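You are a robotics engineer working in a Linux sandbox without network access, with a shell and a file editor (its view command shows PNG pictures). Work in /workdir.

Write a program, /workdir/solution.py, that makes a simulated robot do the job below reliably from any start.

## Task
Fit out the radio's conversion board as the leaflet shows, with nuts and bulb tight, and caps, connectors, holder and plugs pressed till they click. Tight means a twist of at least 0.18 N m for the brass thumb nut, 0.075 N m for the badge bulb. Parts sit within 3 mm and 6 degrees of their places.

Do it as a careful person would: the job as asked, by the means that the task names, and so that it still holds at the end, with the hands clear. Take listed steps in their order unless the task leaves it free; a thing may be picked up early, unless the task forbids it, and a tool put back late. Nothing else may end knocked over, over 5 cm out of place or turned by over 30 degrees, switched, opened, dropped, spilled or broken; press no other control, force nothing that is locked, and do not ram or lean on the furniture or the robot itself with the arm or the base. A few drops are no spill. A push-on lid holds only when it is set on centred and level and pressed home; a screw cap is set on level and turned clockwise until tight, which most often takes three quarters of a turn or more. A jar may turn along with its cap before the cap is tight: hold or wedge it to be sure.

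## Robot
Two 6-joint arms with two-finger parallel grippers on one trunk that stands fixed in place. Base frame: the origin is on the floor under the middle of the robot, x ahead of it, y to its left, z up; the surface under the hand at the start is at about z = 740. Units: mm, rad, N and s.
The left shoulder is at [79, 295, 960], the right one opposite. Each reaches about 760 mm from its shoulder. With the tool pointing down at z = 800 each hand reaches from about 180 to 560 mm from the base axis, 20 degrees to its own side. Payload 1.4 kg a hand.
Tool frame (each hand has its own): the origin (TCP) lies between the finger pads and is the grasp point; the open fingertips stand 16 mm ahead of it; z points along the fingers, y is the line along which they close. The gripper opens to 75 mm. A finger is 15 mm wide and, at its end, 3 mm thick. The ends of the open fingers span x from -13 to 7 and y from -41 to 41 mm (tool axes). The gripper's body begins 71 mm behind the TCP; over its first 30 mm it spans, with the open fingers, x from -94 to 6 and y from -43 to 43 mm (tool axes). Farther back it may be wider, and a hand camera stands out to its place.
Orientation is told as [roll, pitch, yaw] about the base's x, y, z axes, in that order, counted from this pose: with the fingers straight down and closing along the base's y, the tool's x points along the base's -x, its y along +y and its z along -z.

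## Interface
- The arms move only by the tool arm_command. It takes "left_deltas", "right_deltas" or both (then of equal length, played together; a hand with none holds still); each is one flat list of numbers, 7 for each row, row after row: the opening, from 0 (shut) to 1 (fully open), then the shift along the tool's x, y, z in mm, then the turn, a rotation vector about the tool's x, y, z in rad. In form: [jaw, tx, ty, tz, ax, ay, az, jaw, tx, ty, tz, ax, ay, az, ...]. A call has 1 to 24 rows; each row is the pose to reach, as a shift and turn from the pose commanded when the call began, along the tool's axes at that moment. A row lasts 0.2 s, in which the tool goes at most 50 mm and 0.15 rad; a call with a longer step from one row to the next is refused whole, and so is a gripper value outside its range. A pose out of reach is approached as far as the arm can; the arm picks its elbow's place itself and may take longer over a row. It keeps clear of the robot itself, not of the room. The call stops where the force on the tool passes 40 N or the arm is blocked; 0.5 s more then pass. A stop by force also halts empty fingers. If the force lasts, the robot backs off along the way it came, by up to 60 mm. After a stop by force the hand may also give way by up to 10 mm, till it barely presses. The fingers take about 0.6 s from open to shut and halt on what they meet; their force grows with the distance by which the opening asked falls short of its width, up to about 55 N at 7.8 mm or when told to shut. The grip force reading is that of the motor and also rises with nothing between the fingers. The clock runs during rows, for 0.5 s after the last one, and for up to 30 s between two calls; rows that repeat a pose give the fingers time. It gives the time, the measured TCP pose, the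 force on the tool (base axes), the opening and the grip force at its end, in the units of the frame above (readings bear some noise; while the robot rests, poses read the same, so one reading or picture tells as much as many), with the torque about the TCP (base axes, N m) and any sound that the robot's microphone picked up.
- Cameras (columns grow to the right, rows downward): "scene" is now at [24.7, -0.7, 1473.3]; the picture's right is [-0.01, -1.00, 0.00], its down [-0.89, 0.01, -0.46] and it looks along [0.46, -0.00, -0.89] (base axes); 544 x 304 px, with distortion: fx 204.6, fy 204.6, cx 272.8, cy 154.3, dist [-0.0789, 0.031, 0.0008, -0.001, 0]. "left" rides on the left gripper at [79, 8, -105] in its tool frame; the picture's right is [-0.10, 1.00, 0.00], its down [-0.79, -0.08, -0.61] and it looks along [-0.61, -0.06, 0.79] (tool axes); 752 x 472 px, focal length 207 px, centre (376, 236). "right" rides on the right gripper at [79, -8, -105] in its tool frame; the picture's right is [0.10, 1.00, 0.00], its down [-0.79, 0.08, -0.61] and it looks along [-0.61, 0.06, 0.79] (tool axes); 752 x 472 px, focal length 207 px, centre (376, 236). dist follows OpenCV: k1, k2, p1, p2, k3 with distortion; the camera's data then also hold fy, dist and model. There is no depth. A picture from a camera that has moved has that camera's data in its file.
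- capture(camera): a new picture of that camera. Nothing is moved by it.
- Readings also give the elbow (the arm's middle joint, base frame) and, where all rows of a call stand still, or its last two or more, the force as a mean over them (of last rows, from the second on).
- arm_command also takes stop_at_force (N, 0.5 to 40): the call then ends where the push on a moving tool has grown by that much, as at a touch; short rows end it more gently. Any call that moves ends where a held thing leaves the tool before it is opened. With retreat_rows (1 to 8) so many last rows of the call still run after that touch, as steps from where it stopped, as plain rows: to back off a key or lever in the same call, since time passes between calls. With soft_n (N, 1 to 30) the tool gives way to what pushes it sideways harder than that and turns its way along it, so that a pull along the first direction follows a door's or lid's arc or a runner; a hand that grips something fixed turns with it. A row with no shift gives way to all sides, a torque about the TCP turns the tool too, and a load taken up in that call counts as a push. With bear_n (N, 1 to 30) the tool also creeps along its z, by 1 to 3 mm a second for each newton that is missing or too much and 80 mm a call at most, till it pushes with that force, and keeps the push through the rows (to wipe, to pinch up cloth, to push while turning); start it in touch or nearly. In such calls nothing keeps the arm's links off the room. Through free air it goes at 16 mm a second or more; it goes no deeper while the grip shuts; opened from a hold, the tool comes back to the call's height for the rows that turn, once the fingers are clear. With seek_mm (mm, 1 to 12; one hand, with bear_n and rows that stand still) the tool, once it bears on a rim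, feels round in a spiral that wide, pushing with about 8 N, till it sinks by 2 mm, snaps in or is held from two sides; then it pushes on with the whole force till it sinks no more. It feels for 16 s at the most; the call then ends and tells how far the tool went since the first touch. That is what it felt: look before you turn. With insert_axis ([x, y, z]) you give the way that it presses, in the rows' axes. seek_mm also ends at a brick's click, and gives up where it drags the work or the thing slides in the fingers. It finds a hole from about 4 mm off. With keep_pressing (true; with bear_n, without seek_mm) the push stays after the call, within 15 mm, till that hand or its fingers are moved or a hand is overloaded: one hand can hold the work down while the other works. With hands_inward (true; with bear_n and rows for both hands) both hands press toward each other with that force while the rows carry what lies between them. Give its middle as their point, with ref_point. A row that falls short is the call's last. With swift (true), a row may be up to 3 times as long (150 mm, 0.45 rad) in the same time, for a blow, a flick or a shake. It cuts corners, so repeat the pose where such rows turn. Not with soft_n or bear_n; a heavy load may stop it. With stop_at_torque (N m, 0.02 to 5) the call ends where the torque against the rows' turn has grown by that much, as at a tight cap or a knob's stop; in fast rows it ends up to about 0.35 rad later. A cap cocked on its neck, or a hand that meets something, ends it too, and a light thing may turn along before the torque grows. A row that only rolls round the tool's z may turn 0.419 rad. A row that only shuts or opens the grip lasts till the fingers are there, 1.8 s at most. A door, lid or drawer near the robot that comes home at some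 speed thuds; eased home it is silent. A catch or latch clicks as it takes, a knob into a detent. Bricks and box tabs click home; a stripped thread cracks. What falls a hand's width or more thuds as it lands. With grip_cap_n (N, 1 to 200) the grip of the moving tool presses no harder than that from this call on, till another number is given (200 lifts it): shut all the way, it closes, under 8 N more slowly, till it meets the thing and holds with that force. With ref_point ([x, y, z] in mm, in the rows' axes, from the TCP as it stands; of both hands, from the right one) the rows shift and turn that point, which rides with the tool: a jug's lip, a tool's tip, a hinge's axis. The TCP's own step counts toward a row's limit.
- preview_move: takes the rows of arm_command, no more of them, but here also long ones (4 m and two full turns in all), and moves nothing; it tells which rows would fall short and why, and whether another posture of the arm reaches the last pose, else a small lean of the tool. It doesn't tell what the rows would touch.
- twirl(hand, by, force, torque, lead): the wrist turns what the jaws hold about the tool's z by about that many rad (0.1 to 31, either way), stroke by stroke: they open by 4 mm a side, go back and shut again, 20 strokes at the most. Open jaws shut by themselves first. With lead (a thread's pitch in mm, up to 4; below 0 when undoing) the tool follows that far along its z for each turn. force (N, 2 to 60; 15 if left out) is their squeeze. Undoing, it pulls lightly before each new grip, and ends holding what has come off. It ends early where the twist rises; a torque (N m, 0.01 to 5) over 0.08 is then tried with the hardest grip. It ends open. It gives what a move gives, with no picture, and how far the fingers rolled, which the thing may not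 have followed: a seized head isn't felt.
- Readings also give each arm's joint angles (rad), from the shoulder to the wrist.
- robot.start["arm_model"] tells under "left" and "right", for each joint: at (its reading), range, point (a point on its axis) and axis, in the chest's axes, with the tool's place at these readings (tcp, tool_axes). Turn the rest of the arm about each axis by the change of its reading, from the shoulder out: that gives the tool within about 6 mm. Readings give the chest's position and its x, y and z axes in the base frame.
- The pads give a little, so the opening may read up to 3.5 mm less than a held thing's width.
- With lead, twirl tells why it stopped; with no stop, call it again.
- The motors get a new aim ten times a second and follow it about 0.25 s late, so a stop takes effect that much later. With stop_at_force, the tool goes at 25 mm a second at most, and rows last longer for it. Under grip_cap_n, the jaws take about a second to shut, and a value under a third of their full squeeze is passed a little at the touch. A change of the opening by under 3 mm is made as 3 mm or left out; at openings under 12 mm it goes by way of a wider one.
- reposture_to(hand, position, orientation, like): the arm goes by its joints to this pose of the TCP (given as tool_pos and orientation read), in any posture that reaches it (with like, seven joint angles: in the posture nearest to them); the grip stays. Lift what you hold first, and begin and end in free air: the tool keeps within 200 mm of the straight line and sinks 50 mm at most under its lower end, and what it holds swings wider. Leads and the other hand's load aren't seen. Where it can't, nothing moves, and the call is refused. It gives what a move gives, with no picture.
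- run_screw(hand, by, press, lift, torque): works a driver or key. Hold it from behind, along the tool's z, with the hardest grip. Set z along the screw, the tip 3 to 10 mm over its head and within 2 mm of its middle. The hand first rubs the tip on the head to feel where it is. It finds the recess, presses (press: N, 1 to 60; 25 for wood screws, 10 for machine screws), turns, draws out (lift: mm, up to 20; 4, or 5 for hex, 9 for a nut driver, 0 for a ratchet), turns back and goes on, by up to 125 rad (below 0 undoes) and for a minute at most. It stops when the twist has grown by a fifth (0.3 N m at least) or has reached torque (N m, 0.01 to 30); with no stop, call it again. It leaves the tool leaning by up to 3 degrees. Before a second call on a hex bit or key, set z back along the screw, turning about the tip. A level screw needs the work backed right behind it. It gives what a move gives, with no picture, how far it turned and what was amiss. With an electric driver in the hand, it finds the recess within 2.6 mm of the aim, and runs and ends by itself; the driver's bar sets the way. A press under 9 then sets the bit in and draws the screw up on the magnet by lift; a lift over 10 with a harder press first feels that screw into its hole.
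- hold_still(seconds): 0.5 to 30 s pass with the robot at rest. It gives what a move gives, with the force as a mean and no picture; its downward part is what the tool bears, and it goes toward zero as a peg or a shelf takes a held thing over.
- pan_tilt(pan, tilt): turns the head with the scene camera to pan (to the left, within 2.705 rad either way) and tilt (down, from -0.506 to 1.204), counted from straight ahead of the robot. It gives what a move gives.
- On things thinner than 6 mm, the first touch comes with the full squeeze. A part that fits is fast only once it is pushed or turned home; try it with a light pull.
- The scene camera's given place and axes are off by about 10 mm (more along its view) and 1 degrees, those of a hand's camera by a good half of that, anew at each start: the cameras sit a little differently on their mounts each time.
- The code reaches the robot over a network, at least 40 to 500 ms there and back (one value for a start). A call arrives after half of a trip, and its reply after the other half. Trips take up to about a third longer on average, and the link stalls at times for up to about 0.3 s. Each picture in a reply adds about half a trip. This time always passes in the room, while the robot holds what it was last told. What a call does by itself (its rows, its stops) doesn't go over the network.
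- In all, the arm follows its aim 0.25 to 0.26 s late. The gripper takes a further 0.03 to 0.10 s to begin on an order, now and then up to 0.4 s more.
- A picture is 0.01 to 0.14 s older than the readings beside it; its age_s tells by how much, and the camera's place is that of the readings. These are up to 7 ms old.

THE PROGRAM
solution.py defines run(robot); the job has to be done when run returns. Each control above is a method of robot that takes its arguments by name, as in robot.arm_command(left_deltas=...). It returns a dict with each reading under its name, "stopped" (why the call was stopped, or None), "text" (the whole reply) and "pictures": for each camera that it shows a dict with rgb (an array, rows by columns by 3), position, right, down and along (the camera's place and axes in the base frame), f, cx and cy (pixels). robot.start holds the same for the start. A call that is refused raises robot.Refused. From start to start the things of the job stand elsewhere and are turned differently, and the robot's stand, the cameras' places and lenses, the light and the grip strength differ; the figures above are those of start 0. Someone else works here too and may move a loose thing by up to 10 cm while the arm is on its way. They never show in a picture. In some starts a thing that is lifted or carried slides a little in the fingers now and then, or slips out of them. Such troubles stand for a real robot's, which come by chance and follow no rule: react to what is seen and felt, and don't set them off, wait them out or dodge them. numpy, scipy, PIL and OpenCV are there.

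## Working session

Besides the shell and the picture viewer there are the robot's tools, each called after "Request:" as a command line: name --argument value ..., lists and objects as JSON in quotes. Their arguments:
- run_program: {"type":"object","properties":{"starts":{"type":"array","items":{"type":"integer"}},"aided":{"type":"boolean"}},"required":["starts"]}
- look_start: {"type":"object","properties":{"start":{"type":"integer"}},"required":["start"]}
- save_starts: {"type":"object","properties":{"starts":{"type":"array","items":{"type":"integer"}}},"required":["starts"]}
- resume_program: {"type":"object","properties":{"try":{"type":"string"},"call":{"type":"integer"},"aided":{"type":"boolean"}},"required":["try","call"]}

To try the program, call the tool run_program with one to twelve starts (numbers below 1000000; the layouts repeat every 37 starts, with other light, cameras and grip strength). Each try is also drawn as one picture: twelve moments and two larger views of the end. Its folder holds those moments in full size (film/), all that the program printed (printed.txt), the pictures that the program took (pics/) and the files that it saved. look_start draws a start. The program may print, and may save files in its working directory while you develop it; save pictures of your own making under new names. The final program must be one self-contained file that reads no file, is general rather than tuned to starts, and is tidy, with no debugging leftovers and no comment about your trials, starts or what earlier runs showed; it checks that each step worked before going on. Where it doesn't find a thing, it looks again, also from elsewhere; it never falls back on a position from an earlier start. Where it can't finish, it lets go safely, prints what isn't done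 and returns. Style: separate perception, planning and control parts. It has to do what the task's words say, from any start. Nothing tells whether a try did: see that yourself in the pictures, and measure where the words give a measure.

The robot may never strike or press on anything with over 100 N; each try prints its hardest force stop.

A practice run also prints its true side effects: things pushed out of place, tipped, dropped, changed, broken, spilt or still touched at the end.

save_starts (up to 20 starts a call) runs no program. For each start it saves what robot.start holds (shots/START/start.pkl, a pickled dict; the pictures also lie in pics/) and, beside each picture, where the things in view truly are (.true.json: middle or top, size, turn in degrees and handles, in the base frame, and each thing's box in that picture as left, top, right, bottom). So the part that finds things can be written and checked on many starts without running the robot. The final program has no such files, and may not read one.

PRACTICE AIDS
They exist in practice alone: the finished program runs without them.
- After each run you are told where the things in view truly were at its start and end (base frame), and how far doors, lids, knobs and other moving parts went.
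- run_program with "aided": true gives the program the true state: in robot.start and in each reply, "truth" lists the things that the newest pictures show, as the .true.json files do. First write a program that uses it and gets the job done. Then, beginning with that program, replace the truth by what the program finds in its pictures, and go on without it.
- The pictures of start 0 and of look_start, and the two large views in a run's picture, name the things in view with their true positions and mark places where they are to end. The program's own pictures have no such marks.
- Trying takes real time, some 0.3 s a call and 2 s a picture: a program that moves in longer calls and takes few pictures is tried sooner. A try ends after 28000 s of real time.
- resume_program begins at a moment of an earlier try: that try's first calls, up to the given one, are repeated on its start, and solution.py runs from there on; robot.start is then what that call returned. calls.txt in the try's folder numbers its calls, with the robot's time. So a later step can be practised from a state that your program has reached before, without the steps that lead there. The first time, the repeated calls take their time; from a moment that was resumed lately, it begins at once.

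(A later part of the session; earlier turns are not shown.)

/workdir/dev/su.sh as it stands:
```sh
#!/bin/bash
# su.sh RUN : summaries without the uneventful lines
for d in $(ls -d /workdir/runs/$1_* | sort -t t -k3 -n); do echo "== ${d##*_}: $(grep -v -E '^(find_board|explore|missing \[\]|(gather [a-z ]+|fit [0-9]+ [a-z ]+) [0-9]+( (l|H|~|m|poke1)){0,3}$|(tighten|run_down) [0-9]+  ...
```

```bash
cd /workdir && dev/go.sh 'range(20)' "'g'" && cat src/h_skills.py src/i_job.py
```

```text
def run(robot): do(Job(Rob(robot)), range(20), 'g')
# ======================================================================================
# Control: handling parts
# ======================================================================================

class Fitter:
    """Looks, picks, lays, sets in, presses and screws with either hand."""
    PECKS = 8

    def __init__(self, robot):
        self.robot, self.scene = robot, Scene(robot.start)
        self.planner = Planner(self.scene)
        self.hands = {arm: Hand(robot, self.scene, arm) for arm in self.scene.arms.values()}
        self.finger_views = dict.fromkeys(self.hands, 0)

    # ---- travelling and looking

    def park(self, hand):
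        if not hand.parked:
            hand.jaw = 1.0
            hand.follow(self.planner.path(hand.arm, hand.parking, hand.balls))
            hand.parked = True

    def travel(self, hand, target):
        for other in self.hands.values():
            if other is not hand:
                self.park(other)
        if hand.held and hand.held.kind is SUPPLY:
            way = self.planner.lead_in(hand.arm, target, hand.balls, hand.held, hand.leg.trailing)
            if way:
                hand.follow(way, 0.5)
                hand.leg.trailing = True
        hand.follow(self.planner.path(hand.arm, target, hand.balls))

    def come_over(self, hand, target):
        """Goes to target(), a pose on the board, after a look from above the board's fittings."""
        for _ in range(3):
            meant = target()
            self.travel(hand, self.planner.raised(hand.arm, meant, hand.balls, TABLE + STUD_TOP + 10))
            view = hand.look()
            seen = self.scene.track_board(view)
            if hand.held:
                self.scene.track_held(view, hand.held)
            if seen is False:
                raise Trouble("the board is not where it was")
            if norm(target()[:3, 3] - meant[:3, 3]) < 8:
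                return hand.glide(target(), 0.4)
        raise Trouble("the board does not keep still")

    def observe(self, point, distance, arm=None, sight=-UP):
        arm, tool = self.planner.viewpoint(point, distance, arm, sight)
        hand = self.hands[arm]
        hand.jaw = 1.0
        self.travel(hand, tool)
        view = hand.look()
        if self.finger_views[arm] < 4:
            self.finger_views[arm] += bool(self.scene.track_fingers(view))
        return view

    def views_of(self, thing):
        """Pictures of a thing: first from where a hand is, then from two sides."""
        hand = min(self.hands.values(), key=lambda h: norm(h.arm.pose[:3, 3] - thing.middle))
        yield hand.look()
        for side in (1, -1):
            yield self.observe(thing.middle, 110 + 1.5 * thing.kind.radius, sight=unit(np.array([0.3, 0.5 * side, -1])))

    def find_board(self):
        for hand in self.hands.values():
            if self.scene.board.known:
                self.park(hand)
            else:
                hand.follow([hand.arm.reach(hand.parking)[0]])
                hand.parked = True
        for pan, tilt in ((0, 1.0), (0.15, 0.85), (-0.15, 1.15)):
            self.robot.pan_tilt(pan=pan, tilt=tilt)
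            if self.scene.overview(self.robot.capture(camera="scene")["pictures"]["scene"]):
                return
        raise Trouble("the board is not to be seen")

    def regain_board(self):
        """Looks for the board from above after it was missed, in the end with the head camera."""
        for side in (1, -1):
            sight = unit(np.array([0.35, 0.5 * side, -1]))
            if self.scene.track_board(self.observe(self.scene.board.middle, 290, sight=sight)):
                return
        self.find_board()

    def _outlooks(self, arm):
        return self.scene.board.pose[:3, 3] + np.array(
            [(-130, 100, 0), (-90, 280, 0), (80, 280, 0), (-60, 400, 0)]) * (1, arm.side, 1)

    def explore(self):
        """Looks over the board and the whole mat with both hands."""
        scene = self.scene
        for arm in self.hands:
            for attempt in range(5):
                sight = unit(np.array([0.35, 0.5 * arm.side * (-1) ** attempt, -1]))
                if scene.track_board(self.observe(scene.board.middle, 270, arm, sight)) and attempt:
                    break
            for point in self._outlooks(arm):
                scene.survey(self.observe(point, 270, arm))

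    def search(self, kind, near):
        """Looks from `near` outward till all things of the kind are found."""
        around = near * (1, 1, 0) + TABLE * UP + np.array([(0, 0, 0), (-70, 0, 0), (40, 70, 0), (40, -70, 0)])
        farther = np.vstack([*map(self._outlooks, self.hands), self.scene.board.pose[:3, 3]])
        for point in [*around, *sorted(farther, key=lambda p: norm(p - near))]:
            with suppress(Trouble):
                self.scene.survey(self.observe(point, 180 if norm(point - near) < 100 else 250))
            if self.scene.loose(kind) and kind not in self.scene.missing():
                return
        if not self.scene.loose(kind):
            raise Trouble(f"no {kind.name} is to be found")

    def inspect(self, thing):
        """Takes a close look from above, to be sure which way round a part lies."""
        radius, grain = thing.kind.radius, thing.grain
        for distance in (85, 70):
            if thing.known and not thing.inspected:
                view, thing.grain = self.observe(thing.middle, distance + 1.6 * radius), np.inf
                self.scene.survey(view, 1.2)
                thing.inspected, grain = thing.grain < 0.55 + radius / 120, min(thing.grain, grain)
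        thing.grain = grain
        if not thing.known:
            raise Trouble(f"the {thing.kind.name} is not where it was")

    # ---- taking and leaving

    def pick(self, thing, leg):
        scene, hand, kind = self.scene, self.hands[leg.arm], thing.kind

        def grasp():
            return aligned(kind, squared(thing), leg.start) @ leg.grasp

        hand.jaw = min(leg.gap / FULL_GAP, 1.0)
        self.travel(hand, shifted(grasp(), 30 * UP))
        view = hand.look()
        scene.track_around(view, thing)
        if not (scene.track(view, thing, 0.5, 0.6, 12) or scene.track(view, thing, 3)):
            thing.known = False
            scene.survey(view)
            raise Trouble(f"the {kind.name} is not where it was")
        if not self.planner.can_take(hand.arm, grasp(), leg.gap, thing):
            raise Trouble(f"the {kind.name} cannot be taken as planned")
        hand.glide(shifted(grasp(), 16 * UP))
        hand.glide(shifted(grasp(), 0.5 * UP), 0.25)
        view = hand.look()
        scene.track_around(view, thing)
        scene.track(view, thing, 0.2)
        hand.settle(grasp(), tolerance=1.4)
        if hand.bears and hand.arm.pose[2, 3] > grasp()[2, 3] + 3.5:
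            raise Trouble(f"the fingers do not get down round the {kind.name}")
        hand.close(kind.squeeze)
        leg.start = aligned(kind, squared(thing), leg.start)
        scene.mat |= scene.footprint(kind, thing.pose, 10)
        self._take_hold(hand, thing, leg)
        for plug in scene.loose(PLUG) if kind is SUPPLY else ():
            leg.trailing = apply(inv(thing.pose), plug.middle)[0] < CORD_ROOT[0] - 25
            plug.forget()
        hand.rise(25)
        if not hand.grips(leg.width):
            raise Trouble(f"the {kind.name} is not held right")
        scene.track_held(hand.look(), thing)
        return hand

    @staticmethod
    def _take_hold(hand, thing, leg):
        """Follows how the closing fingers have turned and centred a part."""
        tool, pinched = hand.arm.pose, leg.width is None
        if pinched:
            turned = in_line(thing.kind, leg.start, leg.start @ leg.grasp, hand.arm.gap)
            thing.local = turned @ inv(leg.start) @ thing.pose
            leg.grasp, leg.width = inv(turned) @ leg.start @ leg.grasp, hand.arm.gap + 1
        thing.hand_to(hand.arm)
        hand.held, hand.leg = thing, leg
        thing.loosen([1.1, 3, 0.4, 5 * DEG, 1 * DEG, 5 * DEG], tool[:3, :3])
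        thing.constrain(tool @ inv(leg.grasp), [99, 0.1, 99, 0.4 * DEG, 99, 0.4 * DEG], tool[:3, :3], hand.arm)
        if pinched:
            thing.loosen([3, 3, 2, 4 * DEG, 4 * DEG, 10 * DEG])

    @staticmethod
    def let_go(hand, host=None):
        hand.held.hand_to(host)
        hand.held = None
        hand.open(hand.arm.gap + RELEASE_PLAY + 1.5)
        hand.withdraw()

    def lay(self, hand, where=None):
        """Sets the held part down at a pose on the mat, and sees how it comes to rest."""
        scene, thing = self.scene, hand.held
        if where is None:
            where = self.planner.resting_place(thing, hand.leg)

        def tool(height):
            level = where @ hand.leg.grasp
            part = level @ thing.local
            M = shifted(level, apply(where, thing.kind.middle) - apply(part, thing.kind.middle))
            under = min(apply(M @ thing.local, thing.kind.corners)[:, 2].min(), lowest(M, gripper_balls(hand.arm.gap)))
            return shifted(M, (height + scene.floor_under(M[:3, 3]) - under) * UP)

        self.travel(hand, tool(20))
        view = hand.look()
        scene.track_board(view)
        if not hand.grips(hand.arm.gap):
            raise Trouble(f"the {thing.kind.name} has slipped")
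        scene.track_held(view, thing)
        hand.glide(tool(4), 0.25)
        hand.glide(tool(0.3), 0.1)
        self.let_go(hand)
        thing.put(settled(thing.kind, thing.pose, scene.floor_under(thing.middle)),
                  [3, 3, 0.2, 0.6 * DEG, 0.6 * DEG, 6 * DEG])
        view = hand.look()
        if not scene.track(view, thing):
            thing.known = False
            scene.survey(view)

    def recover(self):
        """Gets both hands empty and clear, whatever went wrong."""
        self.planner.setbacks.append(max(self.hands.values(), key=lambda hand: not hand.parked).arm.pose)
        for hand in self.hands.values():
            if hand.held and hand.arm.gap > 4:
                hand.held.inspected = False
                with suppress(Trouble):
                    hand.rise(hand.held.kind.entry + 8, 0.2)
                    self.lay(hand)
            if hand.held:
                hand.held.forget()
                hand.held = None
            if not hand.parked:
                with suppress(Trouble):
                    hand.open(max(hand.arm.gap + RELEASE_PLAY, 20))
                    hand.glide(self.planner.raised(hand.arm, hand.arm.pose, hand.balls, TABLE + 50), 0.3)
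        if self.scene.board_missed:
            with suppress(Trouble):
                self.regain_board()

    # ---- fitting

    def set_in(self, hand, place):
        """Lowers the held part into its place and lets go; tells whether it clicked. Where it
        lands on the rim, it is lifted and tried again where the opening most likely is."""
        thing, kind = hand.held, place.kind

        def goal():
            return aligned(kind, place.pose, hand.leg.end) @ hand.leg.lean

        def tool(height, aside=(0, 0)):
            return shifted(goal(), (*aside, height)) @ inv(thing.local)

        def offset():
            return thing.pose[:3, 3] - goal()[:3, 3]

        self.come_over(hand, lambda: tool(kind.entry + 12))
        self._sight(hand, place)
        search = RimSearch(kind.capture, thing.doubt(place.host, thing.pose[:3, 3])[:2, :2])
        for _ in range(self.PECKS):
            if not self.planner.can_take(hand.arm, tool(kind.stop), hand.leg.width, thing):
                raise Trouble(f"the {kind.name} cannot be set in as it is held")
            hand.glide(tool(kind.entry + 3, search.aim), 0.15)
            self._sight(hand, place)
            hand.settle(tool(kind.entry + 3, search.aim), thing.local[:3, 3])
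            clicks, tried = hand.clicks, offset()[:2]
            free_way = kind.entry - kind.stop
            hand.glide(tool(kind.entry - min(free_way + 2.5, 8), search.aim), 0.12, 0)
            if free_way < 3 or offset()[2] < kind.entry - min(5, 0.4 * kind.entry):
                if free_way > 7:
                    hand.glide(tool(kind.stop - 1.5, search.aim), 0.15, 0)
                if kind.clicks and hand.clicks == clicks:
                    hand.press(thing.local[:3, 3], offset()[2] + 4)
                if hand.clicks == clicks:
                    self._sight(hand, place)
                inside = min(kind.entry - 2, 5) if kind.clicks else kind.stop + 0.3 * free_way + 1
                if hand.clicks > clicks or offset()[2] < inside and norm(offset()[:2]) < kind.capture + 2.5:
                    place.part = thing
                    self.let_go(hand, place.host)
                    return hand.clicks > clicks
            search.missed(tried)
            hand.glide(tool(kind.entry + 7, search.aim), 0.2, 0)
        raise Trouble(f"the {kind.name} does not go in")

    def _sight(self, hand, place):
        """Sees where the held part and its place are."""
        scene, view = self.scene, hand.look()
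        seen = scene.track_board(view)
        for thing in scene.things:
            if thing.parent is scene.board and (thing.kind is AMP or thing is place.host):
                seen = scene.track(view, thing, 0.15, 0.45, 16) or scene.track(view, thing, 1) or seen
        if seen is False:
            raise Trouble("the board is not where it was")
        if not hand.grips(hand.leg.width):
            raise Trouble(f"the {place.kind.name} has slipped")
        scene.track_held(view, hand.held)

    def press_home(self, place, force):
        """Presses a part that stands in its place with the shut fingertips; True on a click."""
        thing = place.part
        arm, poke, point = self.planner.poke(thing, place.pose)
        hand = self.hands[arm]

        def tool(height):
            return shifted(place.pose @ poke, (thing.pose[2, 3] - place.pose[2, 3] + height) * UP)

        self.travel(hand, tool(30))
        hand.close(20)
        self.come_over(hand, lambda: tool(12))
        self.scene.track(hand.look(), thing)
        hand.settle(tool(4), point)
        clicks = hand.clicks
        hand.glide(tool(-2), 0.1, 0)
        clicked = hand.clicks > clicks or hand.press(point, place.kind.stop + 5, force)
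        hand.rise(25)
        return clicked

    def screw(self, place, turns):
        """Turns a part clockwise, stroke by stroke; True if it is tight within so many turns."""
        scene, thing, thread = self.scene, place.part, place.kind.thread
        arm, stroke, width = self.planner.stroke(thing, place.pose)
        hand, sweep = self.hands[arm], (len(stroke) - 1) * STROKE_STEP / (2 * np.pi)

        def tools(height=0.0):
            return shifted(place.pose @ stroke, (place.height + height) * UP)

        hand.jaw = (width + STROKE_PLAY) / FULL_GAP
        self.come_over(hand, lambda: tools(20)[0])
        goal, firmness, frictions = place.turns + turns, 0, []
        for n in count():
            if n % 4 == 0:
                scene.track_board(hand.look())
                hand.glide(tools(3 if n else 8)[0], 0.2)
                hand.settle(tools()[0], tolerance=1.4)
            hand.close(thread.squeeze)
            if not hand.grips(width):
                raise Trouble(f"the {thing.kind.name} is not between the fingers")
            push = thread.push * (place.height < thread.pitch)
            stopped = hand.trace(tools(-0.7)[1:], 0.4 if firmness else 1.0, push=push, stop_at_torque=thread.limit)
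            reached = int(norm(tools()[:, :3, :3] - arm.pose[:3, :3], axis=(1, 2)).argmin())
            place.turns += sweep * reached / (len(stroke) - 1)
            hard = stopped and reached <= 2 or n > 0 and hand.moment[2] - np.mean(frictions) > thread.tight
            firmness = firmness + 1 + hard if stopped or hard else 0
            if push:
                hand.trace(tools()[reached:reached + 1], 0.5)
            hand.open(width + STROKE_PLAY)
            if firmness >= 3 or place.turns >= goal and not firmness:
                hand.rise(25)
                return firmness >= 3
            hand.trace(tools()[reached::-1], 1.1)
            frictions.append(np.clip(-hand.moment[2], 0, 0.1))


# ======================================================================================
# The job
# ======================================================================================

@dataclass(eq=False)
class Place:
    """Where the leaflet wants a part: on the board, or on the part in another place."""
    kind: Kind
    on: object
    at: tuple
    part: Thing = None
    turns: float = 0.0      # how far the part has been screwed in
    fast: bool = False      # clicked home or screwed tight

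    @property
    def host(self):
        return self.on.part if isinstance(self.on, Place) else self.on

    @property
    def pose(self):
        return self.host.pose @ pose(p=self.at)

    @property
    def height(self):
        """How far over its seat the part should stand by now."""
        thread = self.kind.thread
        return max(self.kind.stop - self.turns * thread.pitch, 0) if thread else 0.0

    def vacate(self):
        """Takes the part to be loose again."""
        self.part.hand_to(None)
        self.part, self.turns = None, 0.0

    @property
    def done(self):
        return self.part is not None and (self.fast or not (self.kind.clicks or self.kind.thread))


def leaflet_steps(board):
    amp, holder = Place(AMP, board, (*AMP_AT, BOARD_TOP + 14)), Place(HOLDER, board, (*SEAT_AT, 16))
    posts = [AMP_AT + xy for xy in AMP_HOLES]
    return [*[Place(SPACER, board, (*xy, BOARD_TOP)) for xy in posts], amp,
            *[Place(CAP, board, (*xy, BOARD_TOP + 14 + PCB)) for xy in posts],
            *[Place(TERMINAL, amp, (*xy, PCB)) for xy in SOCKETS_AT],
            Place(SUPPLY, board, (*TRAY_AT, BOARD_TOP)), Place(BAR, board, (*TRAY_AT, BOARD_TOP + 32)),
            *[Place(NUT, board, (*xy, BOARD_TOP + 44)) for xy in STUDS_AT],
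            Place(PLUG, amp, (*JACK_AT, 4)),
            *[Place(LEVER, board, (*xy, BOARD_TOP)) for xy in CLIPS_AT],
            holder, Place(BULB, holder, (0, 0, 27))]


class Job:
    """Works through the leaflet."""
    TRIES = 8

    def __init__(self, robot):
        self.fitter = Fitter(robot)
        self.scene, self.planner = self.fitter.scene, self.fitter.planner
        self.places = leaflet_steps(self.scene.board)

    def attempt(self, action, *args):
        """Does a step; after trouble, gets the hands clear and tries it another way."""
        self.planner.setbacks.clear()
        for n in range(self.TRIES):
            try:
                return action(*args)
            except Trouble:
                self.fitter.recover()
                if n == self.TRIES - 1:
                    raise

    def choose(self, kind):
        """A loose part of the kind; it is looked for if none is known."""
        scene, board = self.scene, self.scene.board.middle
        if not scene.loose(kind):
            lost = [t.middle for t in scene.parts if t.kind is kind and not t.known]
            self.fitter.search(kind, scene.cord_end if kind is PLUG else [*lost, board][0])
        return min(scene.loose(kind), key=lambda t: norm(t.middle - board) / 1000 + 2 * self.planner.blur(()))

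    def plan(self, find_leg, thing, *goal):
        """A leg for the thing; if there seems to be none, its surroundings get a closer look."""
        try:
            return find_leg(thing, *goal)
        except Trouble:
            self.scene.survey(self.fitter.observe(thing.middle, 100 + thing.kind.radius))
            raise

    def complete(self):
        """Looks for the parts that have not been seen yet."""
        for kind in LOOSE_KINDS:
            if kind in self.scene.missing() and kind is not STAND:
                with suppress(Trouble):
                    self.fitter.search(kind, self.scene.board.middle)

    def gather(self, kind):
        """Moves into the open those parts of a kind to which the board's fittings would bar the way."""
        for thing in self.scene.loose(kind):
            if thing.loose and self.planner.hemmed_in(thing, [FITTINGS] + [CORD_ARCH] * (kind not in (CAP, TERMINAL))):
                self.fitter.lay(self.fitter.pick(thing, self.plan(self.planner.haul, thing)))

    def clear_cord(self, place):
        """Where the cord has come to lie along the supply, lifts the plug over the studs on to
        the mat. If that fails twice, the supply is set in anew."""
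        if place.part and len(self.planner.setbacks) in (2, 5):
            place.vacate()
        if not place.part:
            self.fit(place)
        plug = self.choose(PLUG)
        if (plug.middle - self.scene.cord_end) @ self.scene.board.pose[:3, 0] > 0:
            hand = self.fitter.pick(plug, self.plan(self.planner.haul, plug))
            hand.rise(100)
            self.fitter.lay(hand)

    def fetch(self, place):
        """Gives a hand that holds a part as the place needs it."""
        thing = self.choose(place.kind)
        for _ in range(6):
            if thing.kind.rests[0] is not UPRIGHT or thing.pose[2, 2] < 0.7:
                self.fitter.inspect(thing)
            leg = self.plan(self.planner.next_leg, thing, place.pose)
            hand = self.fitter.pick(thing, leg)
            if leg.lean is not None:
                return hand
            self.fitter.lay(hand, leg.end)
            if not thing.loose:
                thing = self.choose(place.kind)
        raise Trouble(f"the {place.kind.name} cannot be turned the right way")

    def confirm(self, place):
        """Checks that the part stands in its place, by one clear sight or two fair ones."""
        thing, kind, scene, sights = place.part, place.kind, self.scene, 0
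        tolerance = 2.8 + (kind.stop - place.height) * bool(kind.thread) * UP
        for view in self.fitter.views_of(thing):
            scene.track_board(view)
            seat = shifted(aligned(kind, place.pose, thing.pose), place.height * UP)
            thing.put(seat, [1, 1, 2, DEG, DEG, DEG], place.host)
            clear = scene.track(view, thing, share=0.66)
            seen = clear or scene.track(view, thing, share=0.4)
            if seen and (abs(thing.middle - apply(seat, kind.middle)) < tolerance).all():
                sights += 2 if clear else 1
            if sights > 1 or place.fast:
                return
        place.vacate()
        thing.forget()
        raise Trouble(f"the {kind.name} is not in its place")

    def fit(self, place):
        if place.part is None:
            place.fast = self.fitter.set_in(self.fetch(place), place)
        self.confirm(place)
        if place.kind.clicks and not place.fast:
            place.fast = any(self.fitter.press_home(place, force) for force in (28, 36))
        if place.kind.clicks and not place.fast:
            self.confirm(place)
            place.fast = place.part.pose[2, 3] < place.pose[2, 3] + 0.9
            if not place.fast:
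                place.vacate()
                raise Trouble(f"the {place.kind.name} does not click")
        if place.kind is PLUG:
            self.planner.reserved = [CORD_ARCH]
        if not place.kind.thread:
            place.part.constrain(aligned(place.kind, place.pose, place.part.pose),
                                 [0.7, 0.7, 0.1, 0.1 * DEG, 0.1 * DEG, DEG], against=place.host)

    def run_down(self, place):
        """Screws a nut down to just over the bar, which would tip if it were clamped at one end."""
        if self.planner.setbacks:
            self.fit(place)
        self.fitter.screw(place, (place.height - 1.3) / place.kind.thread.pitch)

    def tighten(self, place):
        if self.planner.setbacks:
            self.fit(place)
        place.fast = self.fitter.screw(place, place.height / place.kind.thread.pitch + 3)
        if not place.fast:
            raise Trouble(f"the {place.kind.name} does not get tight")

    def steps(self):
        nuts = [place for place in self.places if place.kind is NUT]
        yield from ((step,) for step in (self.fitter.find_board, self.fitter.explore, self.complete))
        yield from ((self.gather, kind) for kind in (BAR, LEVER, BULB, HOLDER, NUT, TERMINAL, CAP))
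        for place in self.places:
            yield self.fit, place
            if place.kind is SUPPLY:
                yield from ((self.clear_cord, place), (self.fit, place))
            if place is nuts[0]:
                yield self.run_down, place
            elif place.kind.thread:
                yield self.tighten, place
            if place is nuts[1]:
                yield from ((self.tighten, nut) for nut in nuts)

    def run(self):
        for action, *args in self.steps():
            try:
                self.attempt(action, *args)
            except Trouble as trouble:
                if action not in (self.gather, self.clear_cord):
                    print(f"Stopped: {trouble}.")
                    break
        for hand in self.fitter.hands.values():
            with suppress(Trouble):
                self.fitter.park(hand)
        left = [place.kind.name for place in self.places if not place.done]
        print(f"Not done: {', '.join(left)}." if left else "The board is fitted out.")


def run(robot):
    Job(robot).run()
```

```bash
cd /workdir && cat src/g_control.py
```

```text
# ======================================================================================
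# Control: one hand
# ======================================================================================

class Hand:
    """Drives one arm so that its true tool, not its command, goes where it is sent."""
    STIFFNESS = np.array([370, 370, 370, 16, 16, 16]) * 1e3     # of the joints, N mm / rad
    ROW_SHIFT, ROW_TURN, ROWS = 42.0, 0.125, 22

    def __init__(self, robot, scene, arm):
        self.robot, self.scene, self.arm = robot, scene, arm
        self.aim, self.jaw, self.parked = self.told, 1.0, False
        self.held, self.leg = None, None
        self.force, self.moment, self.clicks = np.zeros(3), np.zeros(3), 0

    @property
    def told(self):
        return chain(self.arm.side, self.arm.q)[0]

    @property
    def balls(self):
        own = gripper_balls(max(self.arm.gap, self.jaw * FULL_GAP))
        if self.held is None:
            return own
        points = apply(self.held.local, self.held.kind.hull)
        return np.vstack([own, np.c_[points, np.zeros(len(points))]])

    @property
    def parking(self):
        return pose(tool_axes(0.7 * self.arm.side, 0), (270, 480 * self.arm.side, 1000))

    @property
    def bears(self):
        """Whether the tool rests on something."""
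        return self.force[2] > 7

    def grips(self, width):
        return self.jaw == 0 and max(width - 4.5, 4) < self.arm.gap < width + 1.5

    def _listen(self, reply):
        for sounds in re.findall("heard:(.*)", reply["text"]):
            self.clicks += len(re.findall("snap|click", sounds)) - sounds.count("pop")
        return reply

    def look(self):
        name = self.arm.name
        return self.scene.view_from(self.arm, self._listen(self.robot.capture(camera=name))["pictures"][name])

    def _send(self, aims, **options):
        """One call, a row for each aim. Tells whether a torque that was waited for ended it."""
        arm, rows = self.arm, []
        for aim in aims:
            rows += [self.jaw, *untwist(inv(self.aim) @ aim)]
        try:
            reply = self._listen(self.robot.arm_command(**{arm.name + "_deltas": list(map(float, rows))}, **options))
        except self.robot.Refused as refusal:
            raise Trouble(f"move refused: {refusal}")
        self.force = np.array(reply.get(arm.name + "_mean force", reply[arm.name + "_force"]))
        self.moment = np.array(reply[arm.name + "_moment"])
        arm.moved_to(arm.told_pose(reply), self.force)
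        arm.gap, self.parked = reply[arm.name + "_finger_gap"], False
        self.aim = self.told if reply["stopped"] else aims[-1]
        if reply["stopped"] and "torque grew" not in reply["stopped"]:
            raise Trouble(f"move stopped: {reply['stopped']}")
        return bool(reply["stopped"])

    def follow(self, readings, pace=1.0, trust=0.6, **options):
        """Runs through joint readings, easing in and out. The share `trust` of what the
        tool then falls short is made up for in all later moves."""
        readings = np.array([solve_joints(self.arm.side, self.aim)[0], *readings])
        tools = np.array([chain(self.arm.side, q)[0] for q in readings])
        steps = np.array([untwist(D) for D in inv(tools[:-1]) @ tools[1:]])
        rows = np.maximum(norm(steps[:, :3], axis=1) / self.ROW_SHIFT, norm(steps[:, 3:], axis=1) / self.ROW_TURN)
        along = np.r_[0, np.cumsum(np.maximum(rows, abs(np.diff(readings, axis=0)).max(1) / 0.2) + 1e-6)] / pace
        speeds = np.ones(int(along[-1] + 2.3) if along[-1] > 0.3 else 1)
        speeds[[0, -1]] = 0.5, 0.2
        at = np.cumsum(speeds) / speeds.sum() * along[-1]
        route = np.array([np.interp(at, along, joint) for joint in readings.T]).T
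        for part in np.array_split(route, (len(route) - 1) // self.ROWS + 1):
            if self._send([chain(self.arm.side, q)[0] for q in part], **options):
                return True
        self.aim = self.aim @ twist(trust * (not self.bears) * untwist(inv(self.aim) @ self.told))
        return False

    def _pushing(self, q, push, point=(0, 0, 0)):
        """The aim with which the soft joints, held at q, push down at a point of the tool frame."""
        tool, points, axes = chain(self.arm.side, q)
        return q + push * (np.cross(apply(tool, point) - points, -UP) * axes).sum(1) / self.STIFFNESS

    def trace(self, tools, pace, trust=0.0, push=0.0, **options):
        return self.follow([self._pushing(self.arm.joints_for(M), push) for M in tools], pace, trust, **options)

    def glide(self, target, pace=0.5, trust=0.6):
        """Takes the tool straight to the target."""
        self.trace(line(self.arm.pose, target), pace, trust)

    def rise(self, height, pace=0.4):
        """Lifts the tool, as straight as the arm's reach allows."""
        self.glide(self.arm.within_reach(shifted(self.arm.pose, height * UP)), pace)

    def withdraw(self):
        """Draws the open fingers back from a part, and up."""
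        M = self.arm.pose
        self.glide(self.arm.within_reach(shifted(M, 16 * UP - 16 * M[:3, 2])), 0.4)

    def settle(self, target, point=(0, 0, 0), tolerance=1.1):
        """Comes down on the target, and hops till a point of the tool frame is within the
        tolerance. Always arriving from above keeps the joints' friction the same.
        Where it rests on something, it aims a little higher."""
        for _ in range(4):
            if self.bears:
                target = shifted(target, 1.5 * UP)
            elif norm((apply(target, point) - apply(self.arm.pose, point)) * (1, 1, 0.7)) < tolerance:
                break
            self.trace([shifted(target, 5 * UP), target], 0.12, 0.6)

    def press(self, point, way, limit=28.0):
        """Pushes down at a point of the tool frame, harder and harder, till a click is heard
        or the tool has gone that way; then it eases off. True after a click."""
        q, clicks, floor = solve_joints(self.arm.side, self.aim)[0], self.clicks, self.arm.pose[2, 3] - way
        for push in np.arange(6, 2.2 * limit, 5):
            self._send([chain(self.arm.side, self._pushing(q, f, point))[0] for f in (push - 2.5, push, push, push)])
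            if self.clicks > clicks or self.force[2] > limit or self.arm.pose[2, 3] < floor:
                break
        self.trace([self.arm.pose], 0.4)
        return self.clicks > clicks

    def open(self, gap):
        self.jaw = min(gap / FULL_GAP, 1.0)
        self._send([self.aim], grip_cap_n=200)

    def close(self, force):
        self.jaw = 0.0
        self._send([self.aim] * 2, grip_cap_n=force)
```

Request:
run_program --starts '[5,11]' --aided true

```text
start 5: the program ran to its end; ended at 2155 s after 1147 calls; force stops 1, the hardest at 63 N; side effects: none; picture: runs/035_start5/film.png
truly, at the start (base frame, mm): conversion board middle [475.0, -20.0, 778.0], turned -90.0 degrees; red amplifier module middle [423.0, -431.0, 751.0], turned 86.0 degrees; white spacer middle [500.0, -227.0, 747.0], turned 137.0 degrees; white spacer middle [603.0, -141.0, 747.0], turned 140.0 degrees; white spacer middle [353.0, -358.0, 747.0], turned 109.0 degrees; white spacer middle [325.0, -230.0, 747.0], turned -125.0 degrees; black power supply middle [638.0, 276.0, 756.0], turned 79.0 degrees; wooden clamp bar middle [547.0, 179.0, 746.0], turned -78.0 degrees; black post cap middle [394.0, -248.0, 746.0], turned -152.0 degrees; black post cap middle [456.0, -216.0, 746.0], turned 95.0 degrees; black post cap middle [399.0, -213.0, 746.0], turned 160.0 degrees; green terminal block middle [306.0, -392.0, 746.0], turned -88.0 degrees; green terminal block middle [505.0, -175.0, 746.0], turned 1.0 degrees; brass thumb nut middle [511.0, 233.0, 747.0], turned -166.0 degrees; brass thumb nut middle [272.0, 68.0, 747.0], turned 112.0 degrees; green lever connector middle [420.0, 208.0, 747.0], turned 112.0 degrees
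truly, at the end (base frame, mm): conversion board middle [475.0, -20.0, 778.0], turned -90.0 degrees; red amplifier module middle [431.0, 42.0, 780.0], turned -90.0 degrees; white spacer middle [399.0, -7.0, 762.0], turned 177.0 degrees; black power supply middle [526.0, 42.0, 771.0], turned -90.0 degrees; wooden clamp bar middle [547.0, 178.0, 746.0], turned -80.0 degrees; black post cap middle [463.0, -7.0, 778.0], turned -152.0 degrees; black post cap middle [399.0, -7.0, 778.0], turned -158.0 degrees; green terminal block middle [404.0, 24.0, 782.0], turned 90.0 degrees; green terminal block middle [404.0, 60.0, 782.0], turned 91.0 degrees; brass thumb nut middle [508.0, 223.0, 747.0], turned -165.0 degrees; brass thumb nut middle [327.0, 96.0, 747.0], turned 137.0 degrees; green lever connector middle [423.0, -64.0, 762.0], turned 90.0 degrees; green lever connector middle [423.0, -120.0, 762.0], turned 89.0 degrees; badge lamp holder middle [525.0, -106.0, 779.0], turned -114.0 degrees; badge bulb middle [525.0, -106.0, 810.0], turned -89.0 degrees; supply plug middle [598.0, 70.0, 749.0], turned 118.0 degrees
FAILED 11 no power supply is to be found

start 11: the program ran to its end; ended at 2278 s after 1308 calls; force stops 0; side effects: none; picture: runs/035_start11/film.png
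truly, at the start (base frame, mm): conversion board middle [522.0, 127.0, 778.0], turned -91.0 degrees; red amplifier module middle [608.0, -196.0, 751.0], turned -34.0 degrees; white spacer middle [500.0, -33.0, 747.0], turned -67.0 degrees; white spacer middle [444.0, -200.0, 747.0], turned -9.0 degrees; white spacer middle [663.0, -7.0, 747.0], turned 44.0 degrees; white spacer middle [601.0, -87.0, 747.0], turned -30.0 degrees; black power supply middle [650.0, 382.0, 756.0], turned -86.0 degrees; wooden clamp bar middle [497.0, 359.0, 746.0], turned -59.0 degrees; black post cap middle [346.0, -165.0, 746.0], turned -101.0 degrees; black post cap middle [434.0, -30.0, 746.0], turned -44.0 degrees; black post cap middle [475.0, -74.0, 746.0], turned -13.0 degrees; green terminal block middle [368.0, -123.0, 746.0], turned 77.0 degrees; green terminal block middle [374.0, 202.0, 746.0], turned -71.0 degrees; brass thumb nut middle [373.0, 155.0, 747.0], turned 131.0 degrees; brass thumb nut middle [417.0, 376.0, 747.0], turned 110.0 degrees; green lever connector middle [363.0, 399.0, 747.0], turned -143.0 degrees
truly, at the end (base frame, mm): conversion board middle [522.0, 130.0, 778.0], turned -91.0 degrees; red amplifier module middle [478.0, 193.0, 780.0], turned -90.0 degrees; white spacer middle [446.0, 143.0, 762.0], turned 36.0 degrees; white spacer middle [510.0, 144.0, 762.0], turned -86.0 degrees; black power supply middle [574.0, 193.0, 771.0], turned -91.0 degrees; wooden clamp bar middle [575.0, 187.0, 793.0], turned -91.0 degrees; black post cap middle [511.0, 241.0, 778.0], turned 106.0 degrees; black post cap middle [766.0, -96.0, 746.0], turned 94.0 degrees; black post cap middle [510.0, 143.0, 778.0], turned 108.0 degrees; green terminal block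 middle [451.0, 175.0, 782.0], turned -90.0 degrees; green terminal block middle [451.0, 211.0, 782.0], turned -91.0 degrees; brass thumb nut middle [608.0, 187.0, 806.0], turned 159.0 degrees; brass thumb nut middle [540.0, 188.0, 806.0], turned 154.0 degrees; green lever connector middle [469.0, 31.0, 762.0], turned -91.0 degrees; green lever connector middle [469.0, 87.0, 762.0], turned 89.0 degrees; badge lamp holder middle [571.0, 44.0, 779.0], turned -109.0 degrees
FAILED 8 there is no viewpoint
FAILED 15 no plug is to be found
```

```bash
cd /workdir && dev/su.sh 035 260
```

```text
== start5: missing ['stand'];5 cap 158 [160: is not where it was] l;11 power supply 454 H [463: : the held thing left the t] s [479: is not where it was] s [491: is not where it was] s l ^ ~;clear_cord 11 power supply 535 s H [540: is not where it was] s H [546: is not where it was] ^ s H [584: the fingers do not get down round the plug] H [589: is not where it was] s H [597: is not where it was] [602: is not where it was] [639: no power supply is;11 power supply 681 s [686: is not where it was] [727: no power supply is to be found] [763: no power supply is to be found] [807: no power supply is to be found] [849: no power supply is to be found] [888: no power supply is to be found] [928: no power supply;FAILED 11;19 bulb 1061 [1068: : the force on the tool pas] m m ~;cpu 329 calls 1147 left [11, 12, 13, 14, 15];
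== start11: gather cap 29 H [40: is not held right];1 spacer 65 [68: is not where it was] H l;7 cap 302 H l H [339: the fingers do not get down round the cap] l;8 cap 389 H [405: : the held thing left the t] s [411: there is no viewpoint] [415: there is no viewpoint] [419: there is no viewpoint] [423: there is no viewpoint] [427: there is no viewpoint] [431: there is no viewpoint] [435: there is no viewpoint];FAILED 8;11 power supply 526 H [528: is not where it was] s H ~ l [572: is not where it was] [601: no power supply is to be found] s ~ ^;clear_cord 11 power supply 636 s;15 plug 928 [930: is not where it was] s H [946: is not where it was] s H [966: is not where it was] s [980: is not where it was] [1009: no plug is to be found] [1041: no plug is to be found] [1074: no plug is to be found] [1106: no plug is to be found];FAILED 15;cpu 222 calls 1308 left [8, 15];
```

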